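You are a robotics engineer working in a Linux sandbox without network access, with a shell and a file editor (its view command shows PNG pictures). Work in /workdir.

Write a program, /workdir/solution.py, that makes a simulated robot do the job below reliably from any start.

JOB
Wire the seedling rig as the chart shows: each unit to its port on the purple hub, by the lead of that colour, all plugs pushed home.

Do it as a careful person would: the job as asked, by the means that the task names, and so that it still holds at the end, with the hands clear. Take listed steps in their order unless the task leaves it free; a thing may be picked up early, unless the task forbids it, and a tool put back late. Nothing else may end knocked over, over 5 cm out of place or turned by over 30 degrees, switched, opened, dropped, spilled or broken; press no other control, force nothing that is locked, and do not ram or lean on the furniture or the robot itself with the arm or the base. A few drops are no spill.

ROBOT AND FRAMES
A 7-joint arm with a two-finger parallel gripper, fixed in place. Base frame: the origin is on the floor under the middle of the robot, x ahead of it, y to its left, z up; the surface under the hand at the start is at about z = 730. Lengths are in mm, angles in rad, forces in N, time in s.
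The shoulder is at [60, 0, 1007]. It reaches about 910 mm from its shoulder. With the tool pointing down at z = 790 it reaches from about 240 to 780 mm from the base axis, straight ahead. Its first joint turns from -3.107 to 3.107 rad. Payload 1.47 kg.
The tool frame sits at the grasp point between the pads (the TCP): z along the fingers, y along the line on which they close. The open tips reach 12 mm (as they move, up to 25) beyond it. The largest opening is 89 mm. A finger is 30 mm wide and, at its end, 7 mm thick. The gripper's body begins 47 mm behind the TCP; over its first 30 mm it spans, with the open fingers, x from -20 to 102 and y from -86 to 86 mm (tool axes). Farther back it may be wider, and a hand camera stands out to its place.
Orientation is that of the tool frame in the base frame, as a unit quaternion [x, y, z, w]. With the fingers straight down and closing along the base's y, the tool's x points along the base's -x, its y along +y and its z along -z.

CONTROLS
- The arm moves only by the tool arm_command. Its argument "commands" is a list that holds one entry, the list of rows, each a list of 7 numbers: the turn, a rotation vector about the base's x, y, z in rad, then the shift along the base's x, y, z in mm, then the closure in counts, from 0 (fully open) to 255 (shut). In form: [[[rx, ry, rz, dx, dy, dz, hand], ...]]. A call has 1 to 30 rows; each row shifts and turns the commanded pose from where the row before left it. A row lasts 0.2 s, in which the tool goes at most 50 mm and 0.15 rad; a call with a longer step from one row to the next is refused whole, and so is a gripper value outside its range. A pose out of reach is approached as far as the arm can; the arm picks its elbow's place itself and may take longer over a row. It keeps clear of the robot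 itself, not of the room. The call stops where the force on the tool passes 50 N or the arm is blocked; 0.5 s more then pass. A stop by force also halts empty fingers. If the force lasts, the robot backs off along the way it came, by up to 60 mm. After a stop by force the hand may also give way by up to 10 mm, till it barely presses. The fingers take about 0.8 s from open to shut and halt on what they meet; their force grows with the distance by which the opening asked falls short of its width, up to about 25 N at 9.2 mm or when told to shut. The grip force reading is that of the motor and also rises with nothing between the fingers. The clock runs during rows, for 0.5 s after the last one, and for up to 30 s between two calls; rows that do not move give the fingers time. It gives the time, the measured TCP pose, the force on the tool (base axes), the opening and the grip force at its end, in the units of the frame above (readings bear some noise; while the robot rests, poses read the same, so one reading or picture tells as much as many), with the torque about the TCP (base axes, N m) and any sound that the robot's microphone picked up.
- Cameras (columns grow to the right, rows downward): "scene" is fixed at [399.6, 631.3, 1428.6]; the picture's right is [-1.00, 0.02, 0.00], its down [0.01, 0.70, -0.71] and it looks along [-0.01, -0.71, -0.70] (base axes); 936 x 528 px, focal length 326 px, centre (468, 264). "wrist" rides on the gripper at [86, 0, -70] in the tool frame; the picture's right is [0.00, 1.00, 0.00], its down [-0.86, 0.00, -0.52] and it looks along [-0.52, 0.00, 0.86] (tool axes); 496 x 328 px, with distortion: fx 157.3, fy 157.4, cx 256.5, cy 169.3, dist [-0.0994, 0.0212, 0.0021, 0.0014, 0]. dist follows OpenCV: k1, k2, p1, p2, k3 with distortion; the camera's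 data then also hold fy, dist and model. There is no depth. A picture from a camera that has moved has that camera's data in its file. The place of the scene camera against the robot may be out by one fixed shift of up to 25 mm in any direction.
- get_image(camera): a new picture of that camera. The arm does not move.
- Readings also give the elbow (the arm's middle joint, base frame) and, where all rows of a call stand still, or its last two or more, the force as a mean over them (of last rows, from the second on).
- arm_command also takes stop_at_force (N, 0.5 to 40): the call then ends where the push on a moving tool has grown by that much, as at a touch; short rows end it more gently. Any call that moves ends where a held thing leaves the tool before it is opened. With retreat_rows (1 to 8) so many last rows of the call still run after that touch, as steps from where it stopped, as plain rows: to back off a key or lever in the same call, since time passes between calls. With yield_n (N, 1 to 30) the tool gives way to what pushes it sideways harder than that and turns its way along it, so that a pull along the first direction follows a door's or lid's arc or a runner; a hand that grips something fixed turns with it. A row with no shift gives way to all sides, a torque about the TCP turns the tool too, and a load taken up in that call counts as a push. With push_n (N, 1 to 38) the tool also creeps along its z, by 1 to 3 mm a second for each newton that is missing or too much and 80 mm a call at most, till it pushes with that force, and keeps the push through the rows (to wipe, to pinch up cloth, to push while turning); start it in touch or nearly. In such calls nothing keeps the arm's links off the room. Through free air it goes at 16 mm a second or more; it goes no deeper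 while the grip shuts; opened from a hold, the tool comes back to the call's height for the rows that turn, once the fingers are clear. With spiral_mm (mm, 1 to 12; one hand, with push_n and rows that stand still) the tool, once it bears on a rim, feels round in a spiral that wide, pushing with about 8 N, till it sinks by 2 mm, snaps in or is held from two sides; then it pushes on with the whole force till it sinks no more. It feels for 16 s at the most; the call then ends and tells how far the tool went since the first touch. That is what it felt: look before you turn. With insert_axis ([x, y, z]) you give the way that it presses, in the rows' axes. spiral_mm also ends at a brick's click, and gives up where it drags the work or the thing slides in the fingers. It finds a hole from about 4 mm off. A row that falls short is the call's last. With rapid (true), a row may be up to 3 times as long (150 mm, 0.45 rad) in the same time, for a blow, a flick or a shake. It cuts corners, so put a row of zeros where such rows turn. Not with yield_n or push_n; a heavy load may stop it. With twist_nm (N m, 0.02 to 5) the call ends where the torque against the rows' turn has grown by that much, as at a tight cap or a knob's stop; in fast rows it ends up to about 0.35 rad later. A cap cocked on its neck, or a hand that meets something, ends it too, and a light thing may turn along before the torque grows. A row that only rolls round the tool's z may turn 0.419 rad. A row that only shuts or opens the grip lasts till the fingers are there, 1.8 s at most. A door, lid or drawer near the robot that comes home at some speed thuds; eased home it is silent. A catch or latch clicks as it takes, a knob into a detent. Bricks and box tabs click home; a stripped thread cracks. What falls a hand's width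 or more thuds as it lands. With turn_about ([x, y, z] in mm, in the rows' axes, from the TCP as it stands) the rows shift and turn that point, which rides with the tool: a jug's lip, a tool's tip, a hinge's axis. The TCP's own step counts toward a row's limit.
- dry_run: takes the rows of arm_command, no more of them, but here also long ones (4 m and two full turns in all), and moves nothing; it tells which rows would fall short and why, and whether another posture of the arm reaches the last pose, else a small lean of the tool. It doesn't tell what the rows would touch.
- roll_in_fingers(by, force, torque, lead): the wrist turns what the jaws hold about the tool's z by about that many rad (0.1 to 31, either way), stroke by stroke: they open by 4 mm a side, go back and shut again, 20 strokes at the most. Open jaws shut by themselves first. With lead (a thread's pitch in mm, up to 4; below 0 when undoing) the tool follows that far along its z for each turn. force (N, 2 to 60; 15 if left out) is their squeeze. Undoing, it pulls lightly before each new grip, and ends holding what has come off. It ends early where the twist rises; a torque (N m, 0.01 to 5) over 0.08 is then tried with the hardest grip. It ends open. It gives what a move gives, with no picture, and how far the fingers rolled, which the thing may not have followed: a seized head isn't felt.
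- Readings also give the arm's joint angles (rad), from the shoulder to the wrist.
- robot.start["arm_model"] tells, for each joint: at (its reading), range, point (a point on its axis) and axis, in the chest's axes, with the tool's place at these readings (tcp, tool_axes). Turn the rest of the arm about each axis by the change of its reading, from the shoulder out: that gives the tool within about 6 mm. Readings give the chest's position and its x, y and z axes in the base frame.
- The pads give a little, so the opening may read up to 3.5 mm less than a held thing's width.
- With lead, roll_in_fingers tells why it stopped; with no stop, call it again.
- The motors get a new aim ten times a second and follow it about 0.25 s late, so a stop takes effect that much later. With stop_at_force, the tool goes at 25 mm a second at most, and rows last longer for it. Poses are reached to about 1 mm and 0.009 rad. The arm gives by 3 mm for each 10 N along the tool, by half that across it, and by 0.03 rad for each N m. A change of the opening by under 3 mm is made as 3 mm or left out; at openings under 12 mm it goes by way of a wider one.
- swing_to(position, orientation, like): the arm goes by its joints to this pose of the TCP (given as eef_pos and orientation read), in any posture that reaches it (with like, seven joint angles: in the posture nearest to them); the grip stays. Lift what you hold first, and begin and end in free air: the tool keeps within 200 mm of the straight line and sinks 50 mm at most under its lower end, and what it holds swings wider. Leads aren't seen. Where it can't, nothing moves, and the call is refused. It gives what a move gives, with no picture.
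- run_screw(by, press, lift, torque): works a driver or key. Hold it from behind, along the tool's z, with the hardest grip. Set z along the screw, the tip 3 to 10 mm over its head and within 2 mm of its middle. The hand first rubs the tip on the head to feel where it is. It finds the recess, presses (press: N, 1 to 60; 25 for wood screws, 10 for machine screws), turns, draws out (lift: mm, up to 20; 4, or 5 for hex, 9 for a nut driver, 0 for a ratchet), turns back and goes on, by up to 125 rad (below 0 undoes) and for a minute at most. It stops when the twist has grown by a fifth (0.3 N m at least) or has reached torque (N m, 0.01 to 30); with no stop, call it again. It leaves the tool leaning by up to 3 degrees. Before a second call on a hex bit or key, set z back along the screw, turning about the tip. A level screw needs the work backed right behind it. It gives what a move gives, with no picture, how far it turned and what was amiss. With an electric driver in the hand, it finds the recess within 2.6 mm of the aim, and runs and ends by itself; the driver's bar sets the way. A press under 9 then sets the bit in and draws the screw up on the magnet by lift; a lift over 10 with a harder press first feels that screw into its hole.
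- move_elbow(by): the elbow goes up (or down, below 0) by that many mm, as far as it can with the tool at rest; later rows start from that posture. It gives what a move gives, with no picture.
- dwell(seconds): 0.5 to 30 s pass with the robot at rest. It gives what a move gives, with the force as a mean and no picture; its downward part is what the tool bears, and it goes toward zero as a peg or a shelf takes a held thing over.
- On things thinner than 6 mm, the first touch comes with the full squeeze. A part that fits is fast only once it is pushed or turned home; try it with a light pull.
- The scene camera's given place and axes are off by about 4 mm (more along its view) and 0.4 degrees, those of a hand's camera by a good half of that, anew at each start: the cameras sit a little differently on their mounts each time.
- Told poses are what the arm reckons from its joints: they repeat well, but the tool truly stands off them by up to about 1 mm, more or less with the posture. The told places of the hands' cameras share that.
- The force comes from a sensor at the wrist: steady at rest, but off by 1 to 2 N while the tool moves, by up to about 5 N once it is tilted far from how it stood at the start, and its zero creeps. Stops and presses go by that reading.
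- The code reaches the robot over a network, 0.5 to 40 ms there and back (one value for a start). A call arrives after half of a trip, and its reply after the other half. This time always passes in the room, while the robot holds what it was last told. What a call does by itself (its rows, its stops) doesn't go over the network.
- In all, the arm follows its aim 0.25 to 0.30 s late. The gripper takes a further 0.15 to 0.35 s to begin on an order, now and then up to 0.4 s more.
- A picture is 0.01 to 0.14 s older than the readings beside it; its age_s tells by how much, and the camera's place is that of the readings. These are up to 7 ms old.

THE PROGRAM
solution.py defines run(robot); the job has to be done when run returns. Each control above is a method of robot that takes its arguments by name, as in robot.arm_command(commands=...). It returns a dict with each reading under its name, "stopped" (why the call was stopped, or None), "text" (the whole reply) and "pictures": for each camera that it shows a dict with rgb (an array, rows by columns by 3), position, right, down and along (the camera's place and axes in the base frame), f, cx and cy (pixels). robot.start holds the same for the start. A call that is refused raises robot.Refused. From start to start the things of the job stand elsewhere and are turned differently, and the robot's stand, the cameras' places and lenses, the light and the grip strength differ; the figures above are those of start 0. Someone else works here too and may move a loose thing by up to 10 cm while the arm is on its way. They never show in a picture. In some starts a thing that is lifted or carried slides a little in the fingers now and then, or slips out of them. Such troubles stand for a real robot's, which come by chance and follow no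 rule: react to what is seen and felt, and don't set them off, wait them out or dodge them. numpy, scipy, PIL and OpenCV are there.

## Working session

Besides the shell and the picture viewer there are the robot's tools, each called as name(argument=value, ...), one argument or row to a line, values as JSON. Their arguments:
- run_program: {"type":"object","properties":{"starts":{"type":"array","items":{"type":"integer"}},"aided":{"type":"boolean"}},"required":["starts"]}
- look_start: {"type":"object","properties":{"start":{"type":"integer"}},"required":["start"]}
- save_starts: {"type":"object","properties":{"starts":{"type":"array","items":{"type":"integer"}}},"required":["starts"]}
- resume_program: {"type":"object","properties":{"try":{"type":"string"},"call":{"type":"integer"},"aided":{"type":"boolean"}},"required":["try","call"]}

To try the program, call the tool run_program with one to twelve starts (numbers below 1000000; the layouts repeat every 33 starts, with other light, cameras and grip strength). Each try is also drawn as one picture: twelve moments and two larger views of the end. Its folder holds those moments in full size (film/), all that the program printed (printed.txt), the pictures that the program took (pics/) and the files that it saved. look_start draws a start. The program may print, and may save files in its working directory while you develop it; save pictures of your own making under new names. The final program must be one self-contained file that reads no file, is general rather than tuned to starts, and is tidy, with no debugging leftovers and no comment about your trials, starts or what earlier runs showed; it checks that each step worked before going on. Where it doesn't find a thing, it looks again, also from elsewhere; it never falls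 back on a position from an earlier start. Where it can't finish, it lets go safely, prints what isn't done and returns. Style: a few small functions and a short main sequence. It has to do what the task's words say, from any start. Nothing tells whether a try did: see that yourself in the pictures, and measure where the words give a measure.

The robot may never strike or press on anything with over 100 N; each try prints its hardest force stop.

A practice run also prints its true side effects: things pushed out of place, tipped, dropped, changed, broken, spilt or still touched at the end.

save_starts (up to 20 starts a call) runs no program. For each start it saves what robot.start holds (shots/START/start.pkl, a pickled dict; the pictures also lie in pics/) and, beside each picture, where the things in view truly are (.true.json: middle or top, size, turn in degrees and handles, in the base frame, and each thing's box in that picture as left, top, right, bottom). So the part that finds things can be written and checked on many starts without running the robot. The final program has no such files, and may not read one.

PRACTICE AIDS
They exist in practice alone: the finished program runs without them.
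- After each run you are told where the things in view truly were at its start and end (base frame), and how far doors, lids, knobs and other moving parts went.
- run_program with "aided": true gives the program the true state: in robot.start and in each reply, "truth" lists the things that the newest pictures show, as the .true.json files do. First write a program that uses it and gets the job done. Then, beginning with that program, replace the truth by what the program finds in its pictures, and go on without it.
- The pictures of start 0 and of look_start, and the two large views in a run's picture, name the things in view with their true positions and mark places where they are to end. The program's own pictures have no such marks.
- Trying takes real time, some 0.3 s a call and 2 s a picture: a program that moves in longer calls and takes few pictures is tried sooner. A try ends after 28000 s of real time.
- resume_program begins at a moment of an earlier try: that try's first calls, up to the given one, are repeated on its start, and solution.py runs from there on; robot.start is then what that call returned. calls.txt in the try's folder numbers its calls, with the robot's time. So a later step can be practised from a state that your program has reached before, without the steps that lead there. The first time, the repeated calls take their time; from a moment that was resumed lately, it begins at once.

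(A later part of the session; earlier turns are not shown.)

View /workdir/v/scenes12.png

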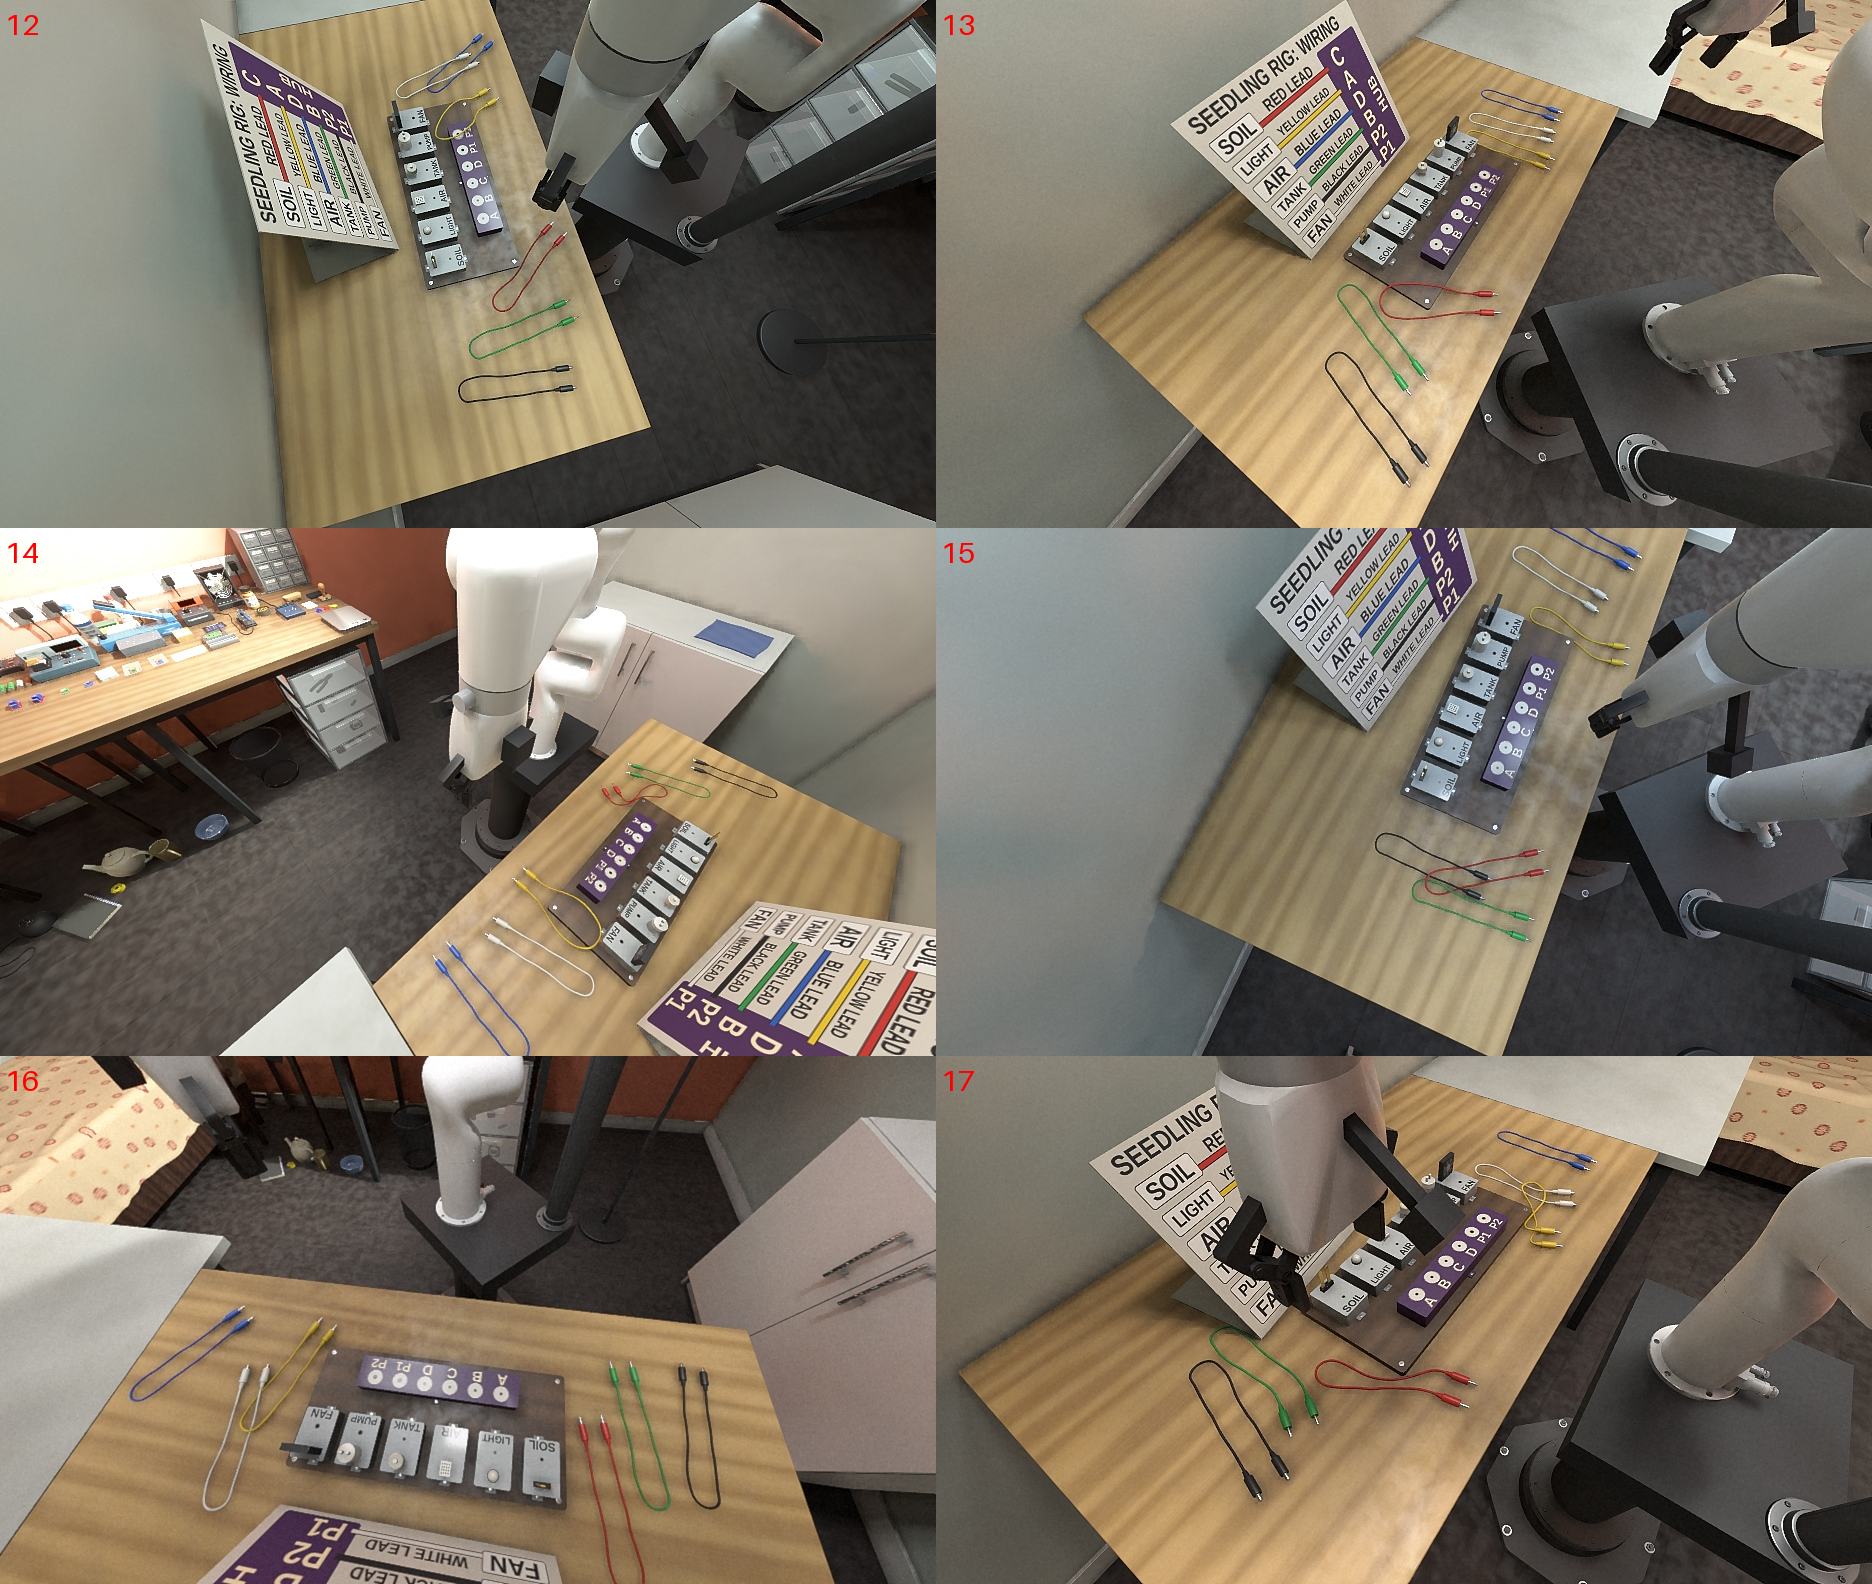

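View /workdir/v/scenes18.png

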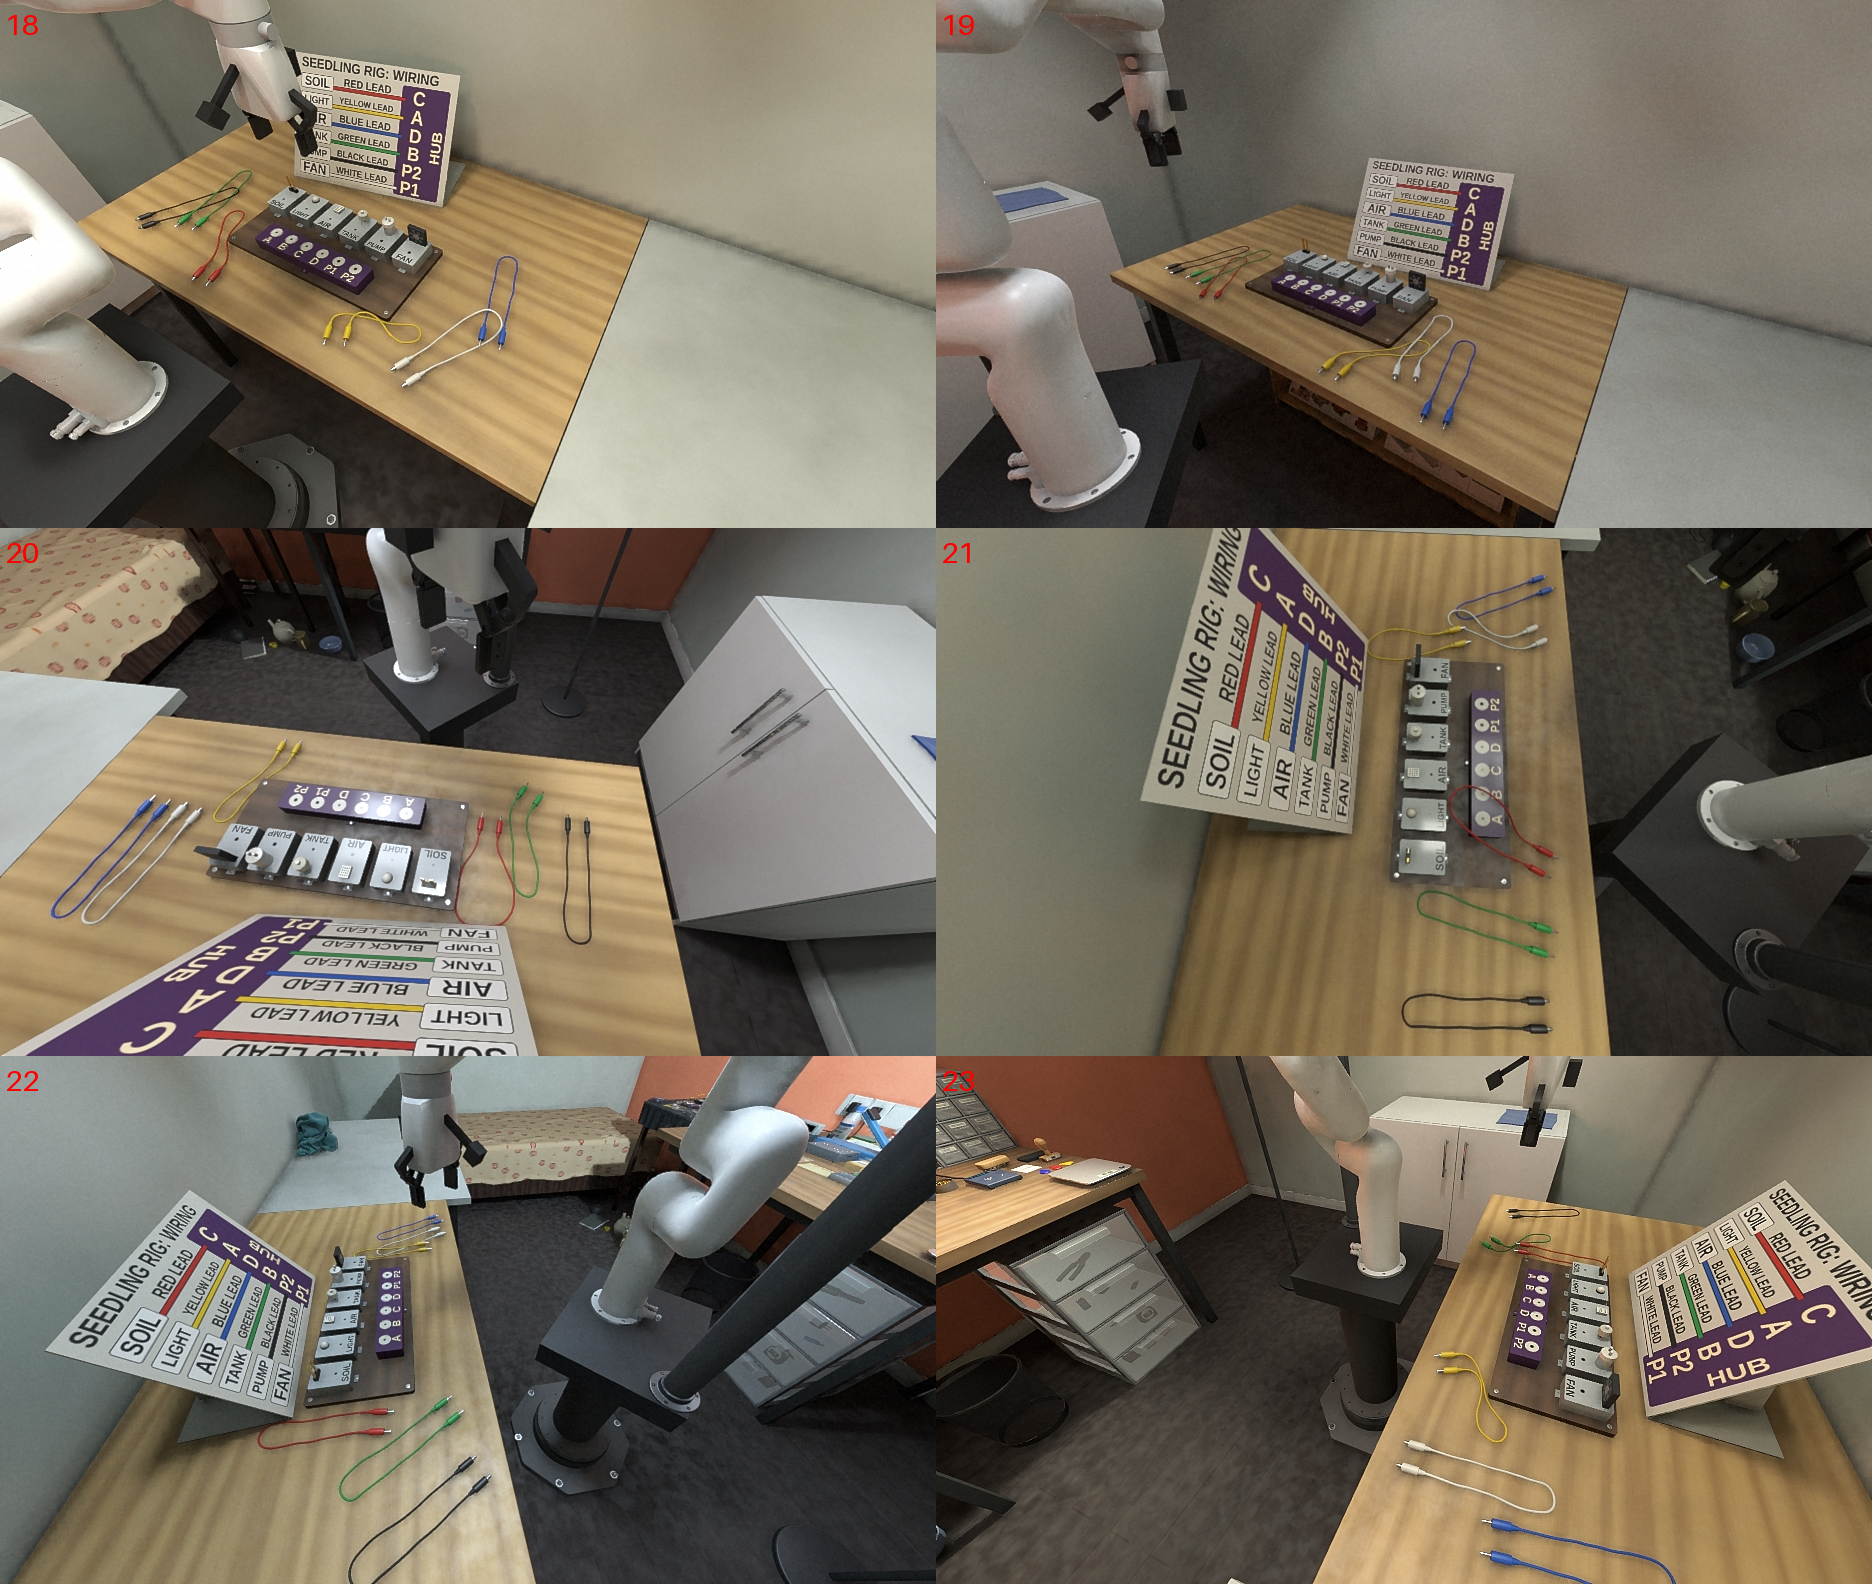

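View /workdir/v/scenes24.png

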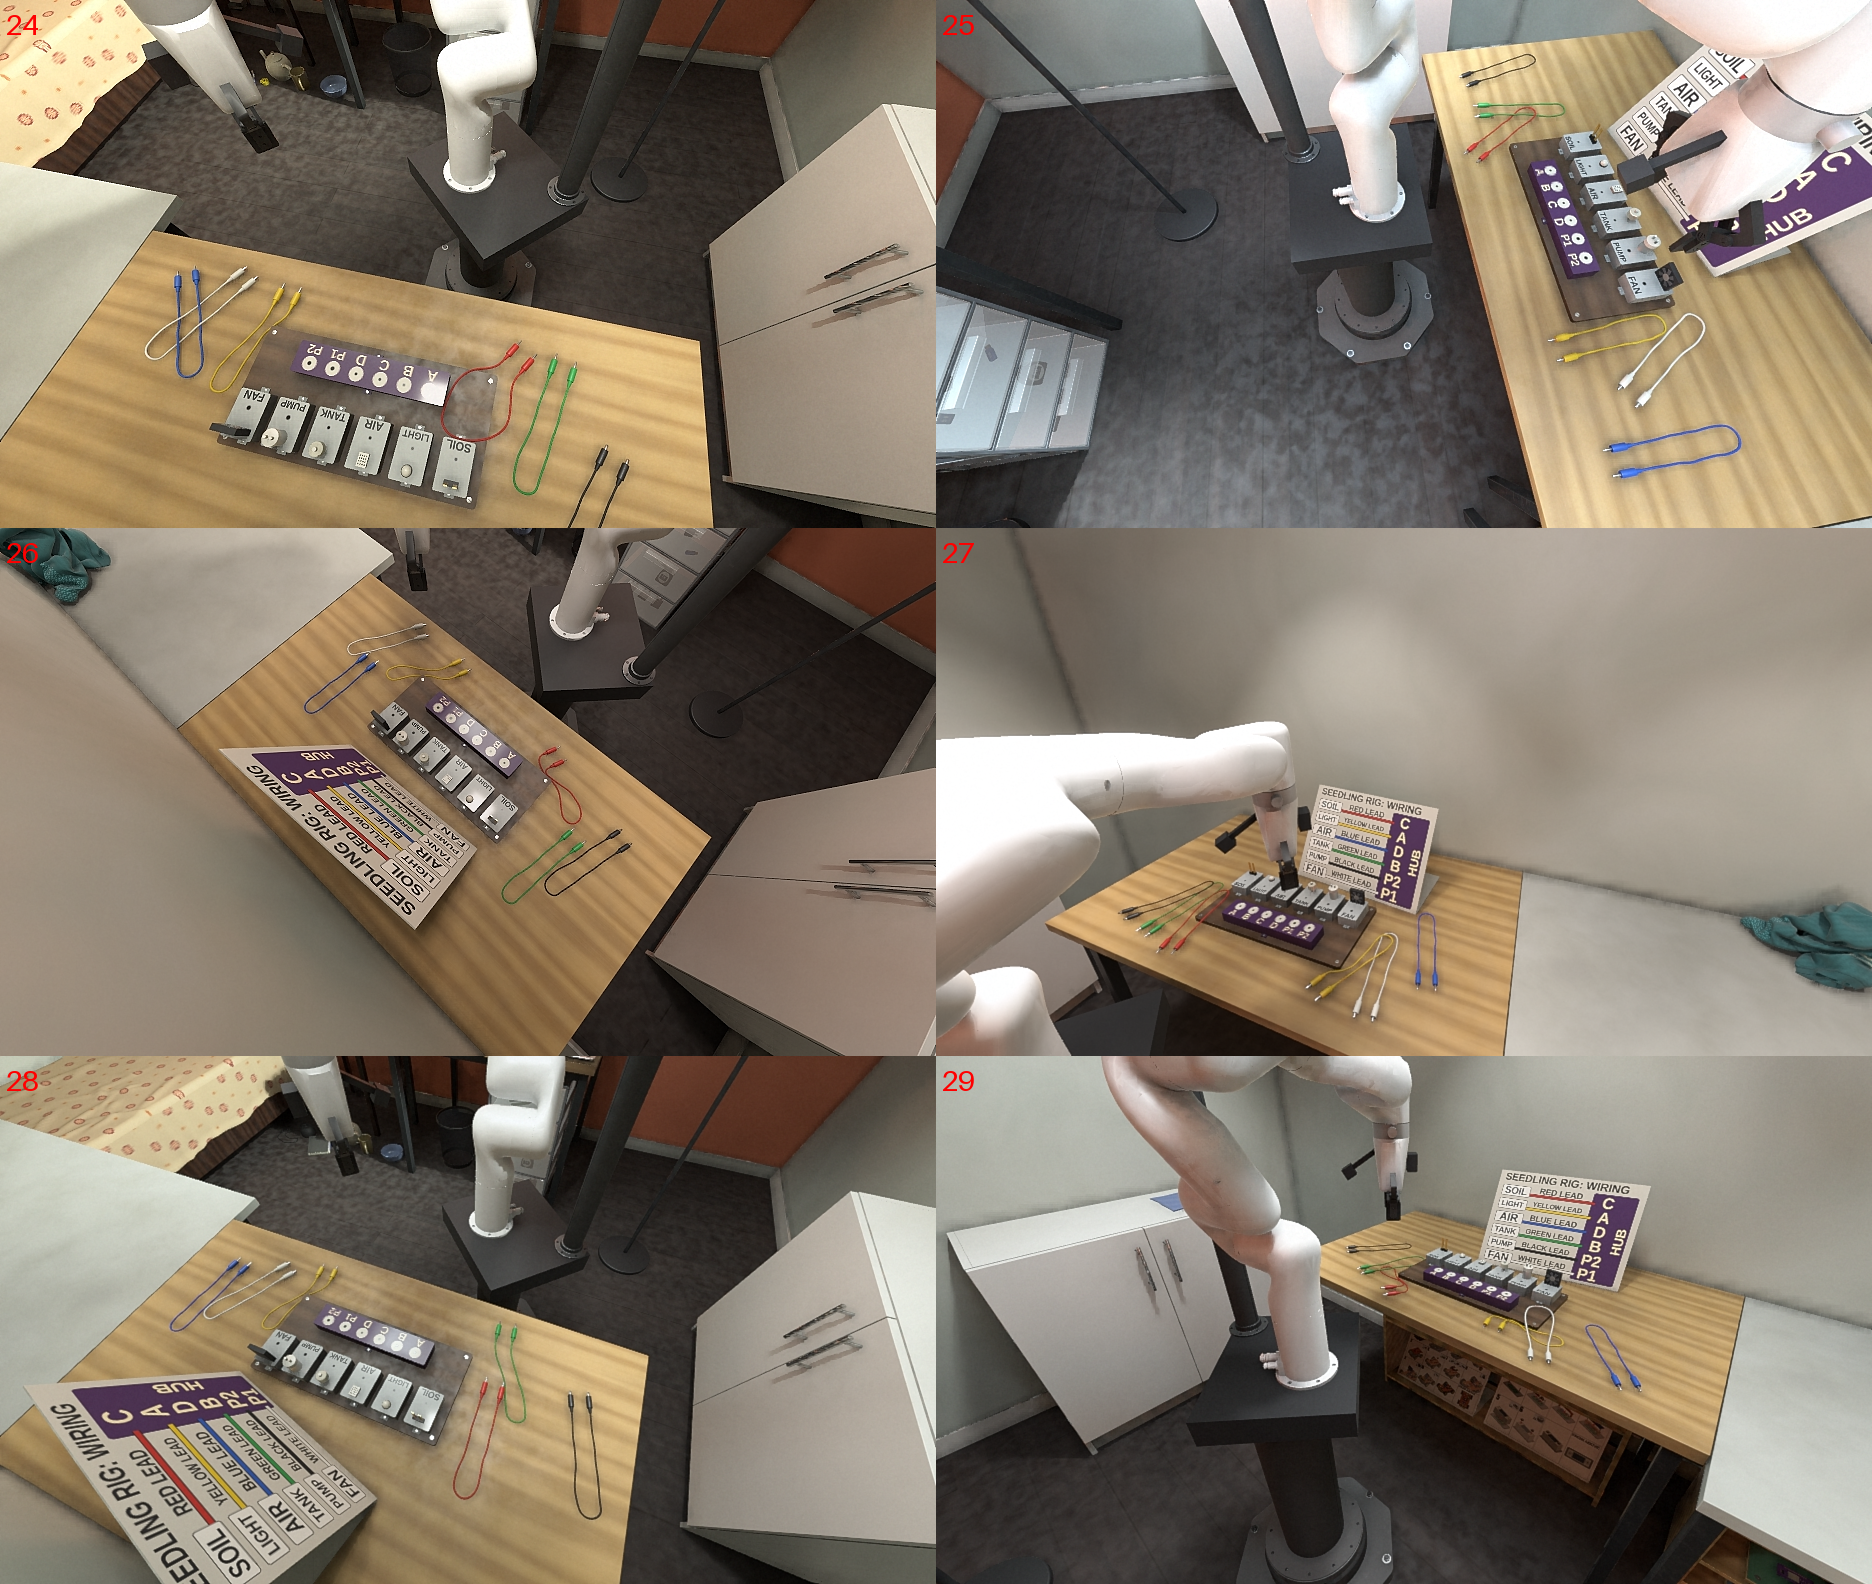

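```bash
cd /workdir; cat > solution.py <<'E'
import numpy as np, time
from scipy.spatial.transform import Rotation as Rot
class Arm:
    def __init__(s, robot):
        s.r=robot; s.st=robot.start; s.hand=0
    @property
    def p(s): return np.array(s.st['eef_pos'],float)
    @property
    def R(s): return Rot.from_quat(s.st['orientation']).as_matrix()
    def go(s,p,R=None,hand=None,step=40,**k):
        if hand is not None: s.hand=hand
        R=s.R if R is None else R
        d=np.array(p)-s.p; w=Rot.from_matrix(R@s.R.T).as_rotvec()
        n=int(max(1,np.ceil(np.linalg.norm(d)/step),np.ceil(np.linalg.norm(w)/.13)))
        row=[*(w/n),*(d/n),s.hand]
        s.st=s.r.arm_command(commands=[[list(map(float,row))]*n],**k)
        print('go',np.round(p,1),'->',s.st['eef_pos'],s.st['stopped'],s.st['clock'],list(s.st.get('pictures',{})))
def tool(yaw,tilt):
    return Rot.from_euler('z',yaw).as_matrix()@Rot.from_euler('y',-tilt).as_matrix()@np.diag([-1.,1,-1])
def run(robot):
    a=Arm(robot)
    print(dir(robot)); t=time.time()
    a.go([480,20,950],tool(0,0)); print(a.st['text'])
    r=robot.get_image(camera='wrist'); print(r['text'], r.keys()); robot.get_image(camera='scene')
    for p,yaw,tilt,h in [([540,20,870],0,-.4,0),([520,110,830],0,-.3,120),([520,-70,830],0,-.3,200),([520,20,830],0,-.3,255),([440,20,830],0,.4,200),([510,283,800],0,0,180),([510,283,760],0,0,180),([500,430,770],0.5,0,180),([400,400,900],0,0,180),([400,300,900],0,0.8,180)]:
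        a.go(p,tool(yaw,tilt),h); print(h,a.st['grip_width'],a.st['ft_force'],time.time()-t)
        robot.get_image(camera='wrist')
    robot.get_image(camera='scene')
    print(robot.dry_run(commands=[[[0,0,0,600,0,0,0]]]))
E
```

```text
(no output)
```

run_program(
  starts=[0],
  aided=true,
)

```text
start 0: the program ran to its end; ended at 20 s after 25 calls; force stops 0; side effects: none; picture: runs/004_start0/film.png
truly, at the start (base frame, mm): red lead middle [614.0, 285.0, 732.0]; red plug middle [492.0, 302.0, 736.0], turned 91.0 degrees; red plug middle [493.0, 264.0, 736.0], turned 91.0 degrees; yellow lead middle [408.0, -264.0, 732.0]; yellow plug middle [344.0, -162.0, 736.0], turned 74.0 degrees; yellow plug middle [333.0, -198.0, 736.0], turned 74.0 degrees; blue lead middle [468.0, -472.0, 732.0]; blue plug middle [346.0, -454.0, 736.0], turned 91.0 degrees; blue plug middle [346.0, -492.0, 736.0], turned 91.0 degrees; green lead middle [428.0, 344.0, 732.0]; green plug middle [313.0, 386.0, 736.0], turned 77.0 degrees; green plug middle [304.0, 349.0, 736.0], turned 77.0 degrees; black lead middle [592.0, 491.0, 732.0]; black plug middle [477.0, 450.0, 736.0], turned 119.0 degrees; black plug middle [496.0, 417.0, 736.0], turned 119.0 degrees; white lead middle [485.0, -392.0, 732.0]
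truly, at the end (base frame, mm): red lead middle [607.0, 339.0, 732.0]; red plug middle [488.0, 423.0, 736.0], turned 71.0 degrees; red plug middle [492.0, 264.0, 736.0], turned 98.0 degrees; yellow lead middle [408.0, -264.0, 732.0]; yellow plug middle [344.0, -162.0, 736.0], turned 74.0 degrees; yellow plug middle [333.0, -198.0, 736.0], turned 74.0 degrees; blue lead middle [468.0, -472.0, 732.0]; green lead middle [422.0, 398.0, 732.0]; green plug middle [303.0, 384.0, 736.0], turned 98.0 degrees; green plug middle [306.0, 350.0, 736.0], turned 106.0 degrees; black lead middle [590.0, 498.0, 732.0]; black plug middle [475.0, 456.0, 736.0], turned 114.0 degrees; black plug middle [486.0, 447.0, 736.0], turned 111.0 degrees; white lead middle [485.0, -392.0, 732.0]; white plug middle [370.0, -356.0, 736.0], turned 82.0 degrees; white plug middle [364.0, -394.0, 736.0], turned 82.0 degrees
ame': 'red lead', 'centre': [607.0, 339.0, 732.0], 'corners': [[510.0, 416.0, 736.0], [515.0, 267.0, 736.0], [688.0, 324.0, 732.0], [685.0, 357.0, 732.0]], 'top_z': 736.0}, {'name': 'red plug', 'centre': [488.0, 423.0, 736.0], 'size': [12.0, 12.0, 50.0], 'yaw': 71.0, 'tilt': 90, 'foot_top_z': [730.0, 742.0]}, {'name': 'red plug', 'centre': [492.0, 264.0, 736.0], 'size': [12.0, 12.0, 50.0], 'yaw': 98.0, 'tilt': 90, 'foot_top_z': [730.0, 742.0]}, {'name': 'yellow lead', 'centre': [408.0, -264.0, 732.0], 'corners': [[366.0, -168.0, 736.0], [439.0, -341.0, 732.0], [459.0, -327.0, 732.0], [370.0, -169.0, 736.0]], 'top_z': 736.0}, {'name': 'yellow plug', 'centre': [344.0, -162.0, 736.0], 'size': [12.0, 12.0, 50.0], 'yaw': 74.0, 'tilt': 90, 'foot_top_z': [730.0, 742.0]}, {'name': 'yellow plug', 'centre': [333.0, -198.0, 736.0], 'size': [12.0, 12.0, 50.0], 'yaw': 74.0, 'tilt': 90, 'foot_top_z':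 [730.0, 742.0]}, {'name': 'blue lead', 'centre': [468.0, -472.0, 732.0], 'corners': [[369.0, -454.0, 736.0], [369.0, -492.0, 736.0], [553.0, -485.0, 732.0], [554.0, -457.0, 732.0]], 'top_z': 736.0}, {'name': 'green lead', 'centre': [422.0, 398.0, 732.0], 'corners': [[326.0, 387.0, 736.0], [328.0, 356.0, 736.0], [509.0, 409.0, 732.0], [500.0, 436.0, 732.0]], 'top_z': 736.0}, {'name': 'green plug', 'centre': [303.0, 384.0, 736.0], 'size': [12.0, 12.0, 50.0], 'yaw': 98.0, 'tilt': 90, 'foot_top_z': [730.0, 742.0]}, {'name': 'green plug', 'centre': [306.0, 350.0, 736.0], 'size': [12.0, 12.0, 50.0], 'yaw': 106.0, 'tilt': 90, 'foot_top_z': [730.0, 742.0]}, {'name': 'black lead', 'centre': [590.0, 498.0, 732.0], 'corners': [[494.0, 464.0, 736.0], [505.0, 454.0, 736.0], [675.0, 521.0, 732.0], [660.0, 546.0, 732.0]], 'top_z': 736.0}, {'name': 'black plug', 'centre': [475.0, 456.0, 736.0], 'size': [12.0, 12.0, 46.0], 'yaw': 114.0, 'tilt': 90, 'foot_top_z': [730.0, 742.0]}, {'name': 'black plug', 'centre': [486.0, 447.0, 736.0], 'size': [12.0, 12.0, 46.0], 'yaw': 111.0, 'tilt': 90, 'foot_top_z': [730.0, 742.0]}, {'name': 'white lead', 'centre': [485.0, -392.0, 732.0], 'corners': [[385.0, -397.0, 736.0], [568.0, -419.0, 732.0], [573.0, -390.0, 732.0], [390.0, -359.0, 736.0]], 'top_z': 736.0}, {'name': 'white plug', 'centre': [370.0, -356.0, 736.0], 'size': [12.0, 12.0, 46.0], 'yaw': 82.0, 'tilt': 90, 'foot_top_z': [730.0, 742.0]}, {'name': 'white plug', 'centre': [364.0, -394.0, 736.0], 'size': [12.0, 12.0, 46.0], 'yaw': 82.0, 'tilt': 90, 'foot_top_z': [730.0, 742.0]}], 'pictures': {}}
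```

```bash
cd /workdir; ls runs/004_start0 runs/004_start0/*/; cut -c1-420 runs/004_start0/printed.txt; cat runs/004_start0/calls.txt | cut -c1-150 | head -8
cat > v/mont.py <<'E'
import sys
from PIL import Image, ImageDraw
def mont(out,files,cols=3,scale=1.0):
    ims=[Image.open(f).convert('RGB') for f in files]
    w,h=[int(v*scale) for v in ims[0].size]
    im=Image.new('RGB',(w*cols,h*((len(ims)+cols-1)//cols)))
    for i,a in enumerate(ims):
        a=a.resize((w,h),Image.BICUBIC); ImageDraw.Draw(a).text((3,3),files[i].split('/')[-1],fill=(255,0,255),font_size=14)
        im.paste(a,((i%cols)*w,(i//cols)*h))
    im.save(out)
if __name__=='__main__': mont(sys.argv[1],sys.argv[4:],int(sys.argv[2]),float(sys.argv[3]))
E
python3 v/mont.py v/a.png 2 2 $(ls runs/004_start0/pics/*wrist.png | head -6);python3 v/mont.py v/b.png 2 2 $(ls runs/004_start0/pics/*wrist.png | tail -6)
```

```text
runs/004_start0:
calls.txt
film
film.png
pics
printed.txt
solution.py

runs/004_start0/film/:
00_0s.png
01_3s.png
02_3s.png
03_8s.png
04_8s.png
05_14s.png
06_14s.png
07_20s.png
08_20s.png
09_20s.png
10_20s.png
11_20s.png

runs/004_start0/pics/:
000_scene.json
000_scene.png
000_wrist.json
000_wrist.png
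002_wrist.json
002_wrist.png
003_scene.json
003_scene.png
005_wrist.json
005_wrist.png
007_wrist.json
007_wrist.png
010_wrist.json
010_wrist.png
012_wrist.json
012_wrist.png
014_wrist.json
014_wrist.png
017_wrist.json
017_wrist.png
019_wrist.json
019_wrist.png
021_wrist.json
021_wrist.png
023_wrist.json
023_wrist.png
026_wrist.json
026_wrist.png
027_scene.json
027_scene.png
['Refused', '__class__', '__delattr__', '__dict__', '__dir__', '__doc__', '__eq__', '__firstlineno__', '__format__', '__ge__', '__getattr__', '__getattribute__', '__getstate__', '__gt__', '__hash__', '__init__', '__init_subclass__', '__le__', '__lt__', '__module__', '__ne__', '__new__', '__reduce__', '__reduce_ex__', '__repr__', '__setattr__', '__sizeof__', '__static_attributes__', '__str__', '__subclasshook__', '__w
go [480  20 950] -> [480.2, 19.5, 950.5] None 2.6 []
clock: 2.6
eef_pos: [480.2, 19.5, 950.5]
orientation: [0.001, 1.0, 0.0, -0.001]
ft_force: [-0.4, 0.0, -0.3]
moment: [0.02, -0.07, 0.0]
grip_width: 88.8
grip_force: 0.0
joint angles: [-0.756, -0.199, 0.764, 2.241, 0.157, 1.051, 3.063]
elbow: [70.0, 41.0, 1302.1]
joints allow a turn about the tool's z of: [0.0, -6.109]
chest position: [-0.1, -0.1, 1007.2]
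chest axes: [[1.0, 0.0, 0.0], [0.0, 1.0, 0.0], [0.0, 0.0, 1.0]]
taken dict_keys(['stopped', 'text', 'taken', 'truth', 'pictures'])
go [540  20 870] -> [539.7, 19.6, 869.5] None 4.4 []
0 88.8 [0.2, 0.0, -0.1] 3.0106754302978516
go [520 110 830] -> [520.1, 110.0, 829.8] None 6.1 []
120 47.3 [0.0, -0.4, -0.5] 4.444380760192871
go [520 -70 830] -> [520.4, -69.8, 830.2] None 7.7 []
200 19.2 [-0.5, 0.0, -0.3] 5.615365028381348
go [520  20 830] -> [519.9, 19.9, 829.9] None 8.9 []
255 0.0 [0.3, 0.1, -0.2] 6.637560606002808
go [440  20 830] -> [440.9, 20.2, 830.3] None 11.5 []
200 18.7 [0.1, 0.5, -0.1] 7.9445641040802
go [510 283 800] -> [510.2, 281.4, 800.0] None 14.3 []
180 25.9 [-0.2, 0.2, -0.1] 9.528855562210083
go [510 283 760] -> [510.8, 283.1, 766.4] None 15.3 []
180 26.4 [-3.6, -0.7, 11.9] 10.938968896865845
go [500 430 770] -> [499.8, 430.3, 765.3] None 16.8 []
180 25.9 [0.8, -1.1, 3.1] 14.040764808654785
go [400 400 900] -> [430.3, 408.2, 856.0] None 18.3 []
180 25.9 [0.2, 0.2, 0.1] 16.29391837120056
go [400 300 900] -> [417.8, 366.9, 871.3] None 20.3 []
180 25.9 [-0.1, 0.0, -0.1] 17.539336681365967
{'stopped': None, 'text': 'would fall short: row 1 (row 1: joint 7 at its end (1 is at the shoulder); short by 357.0 mm and 0.0 rad; no clear posture reaches the last pose from here)', 'would fall short': 'row 1 (row 1: joint 7 at its end (1 is at the shoulder); short by 357.0 mm and 0.0 rad; no clear posture reaches the last pose from here)', 'truth': [{'name': 'red lead', 'centre': [607.0, 339.0, 732.0], 'corners':
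1 2.6 s arm_command
2 2.6 s get_image
3 2.7 s get_image
4 4.4 s arm_command
5 4.4 s get_image
6 6.1 s arm_command
7 6.1 s get_image
8 7.7 s arm_command
```

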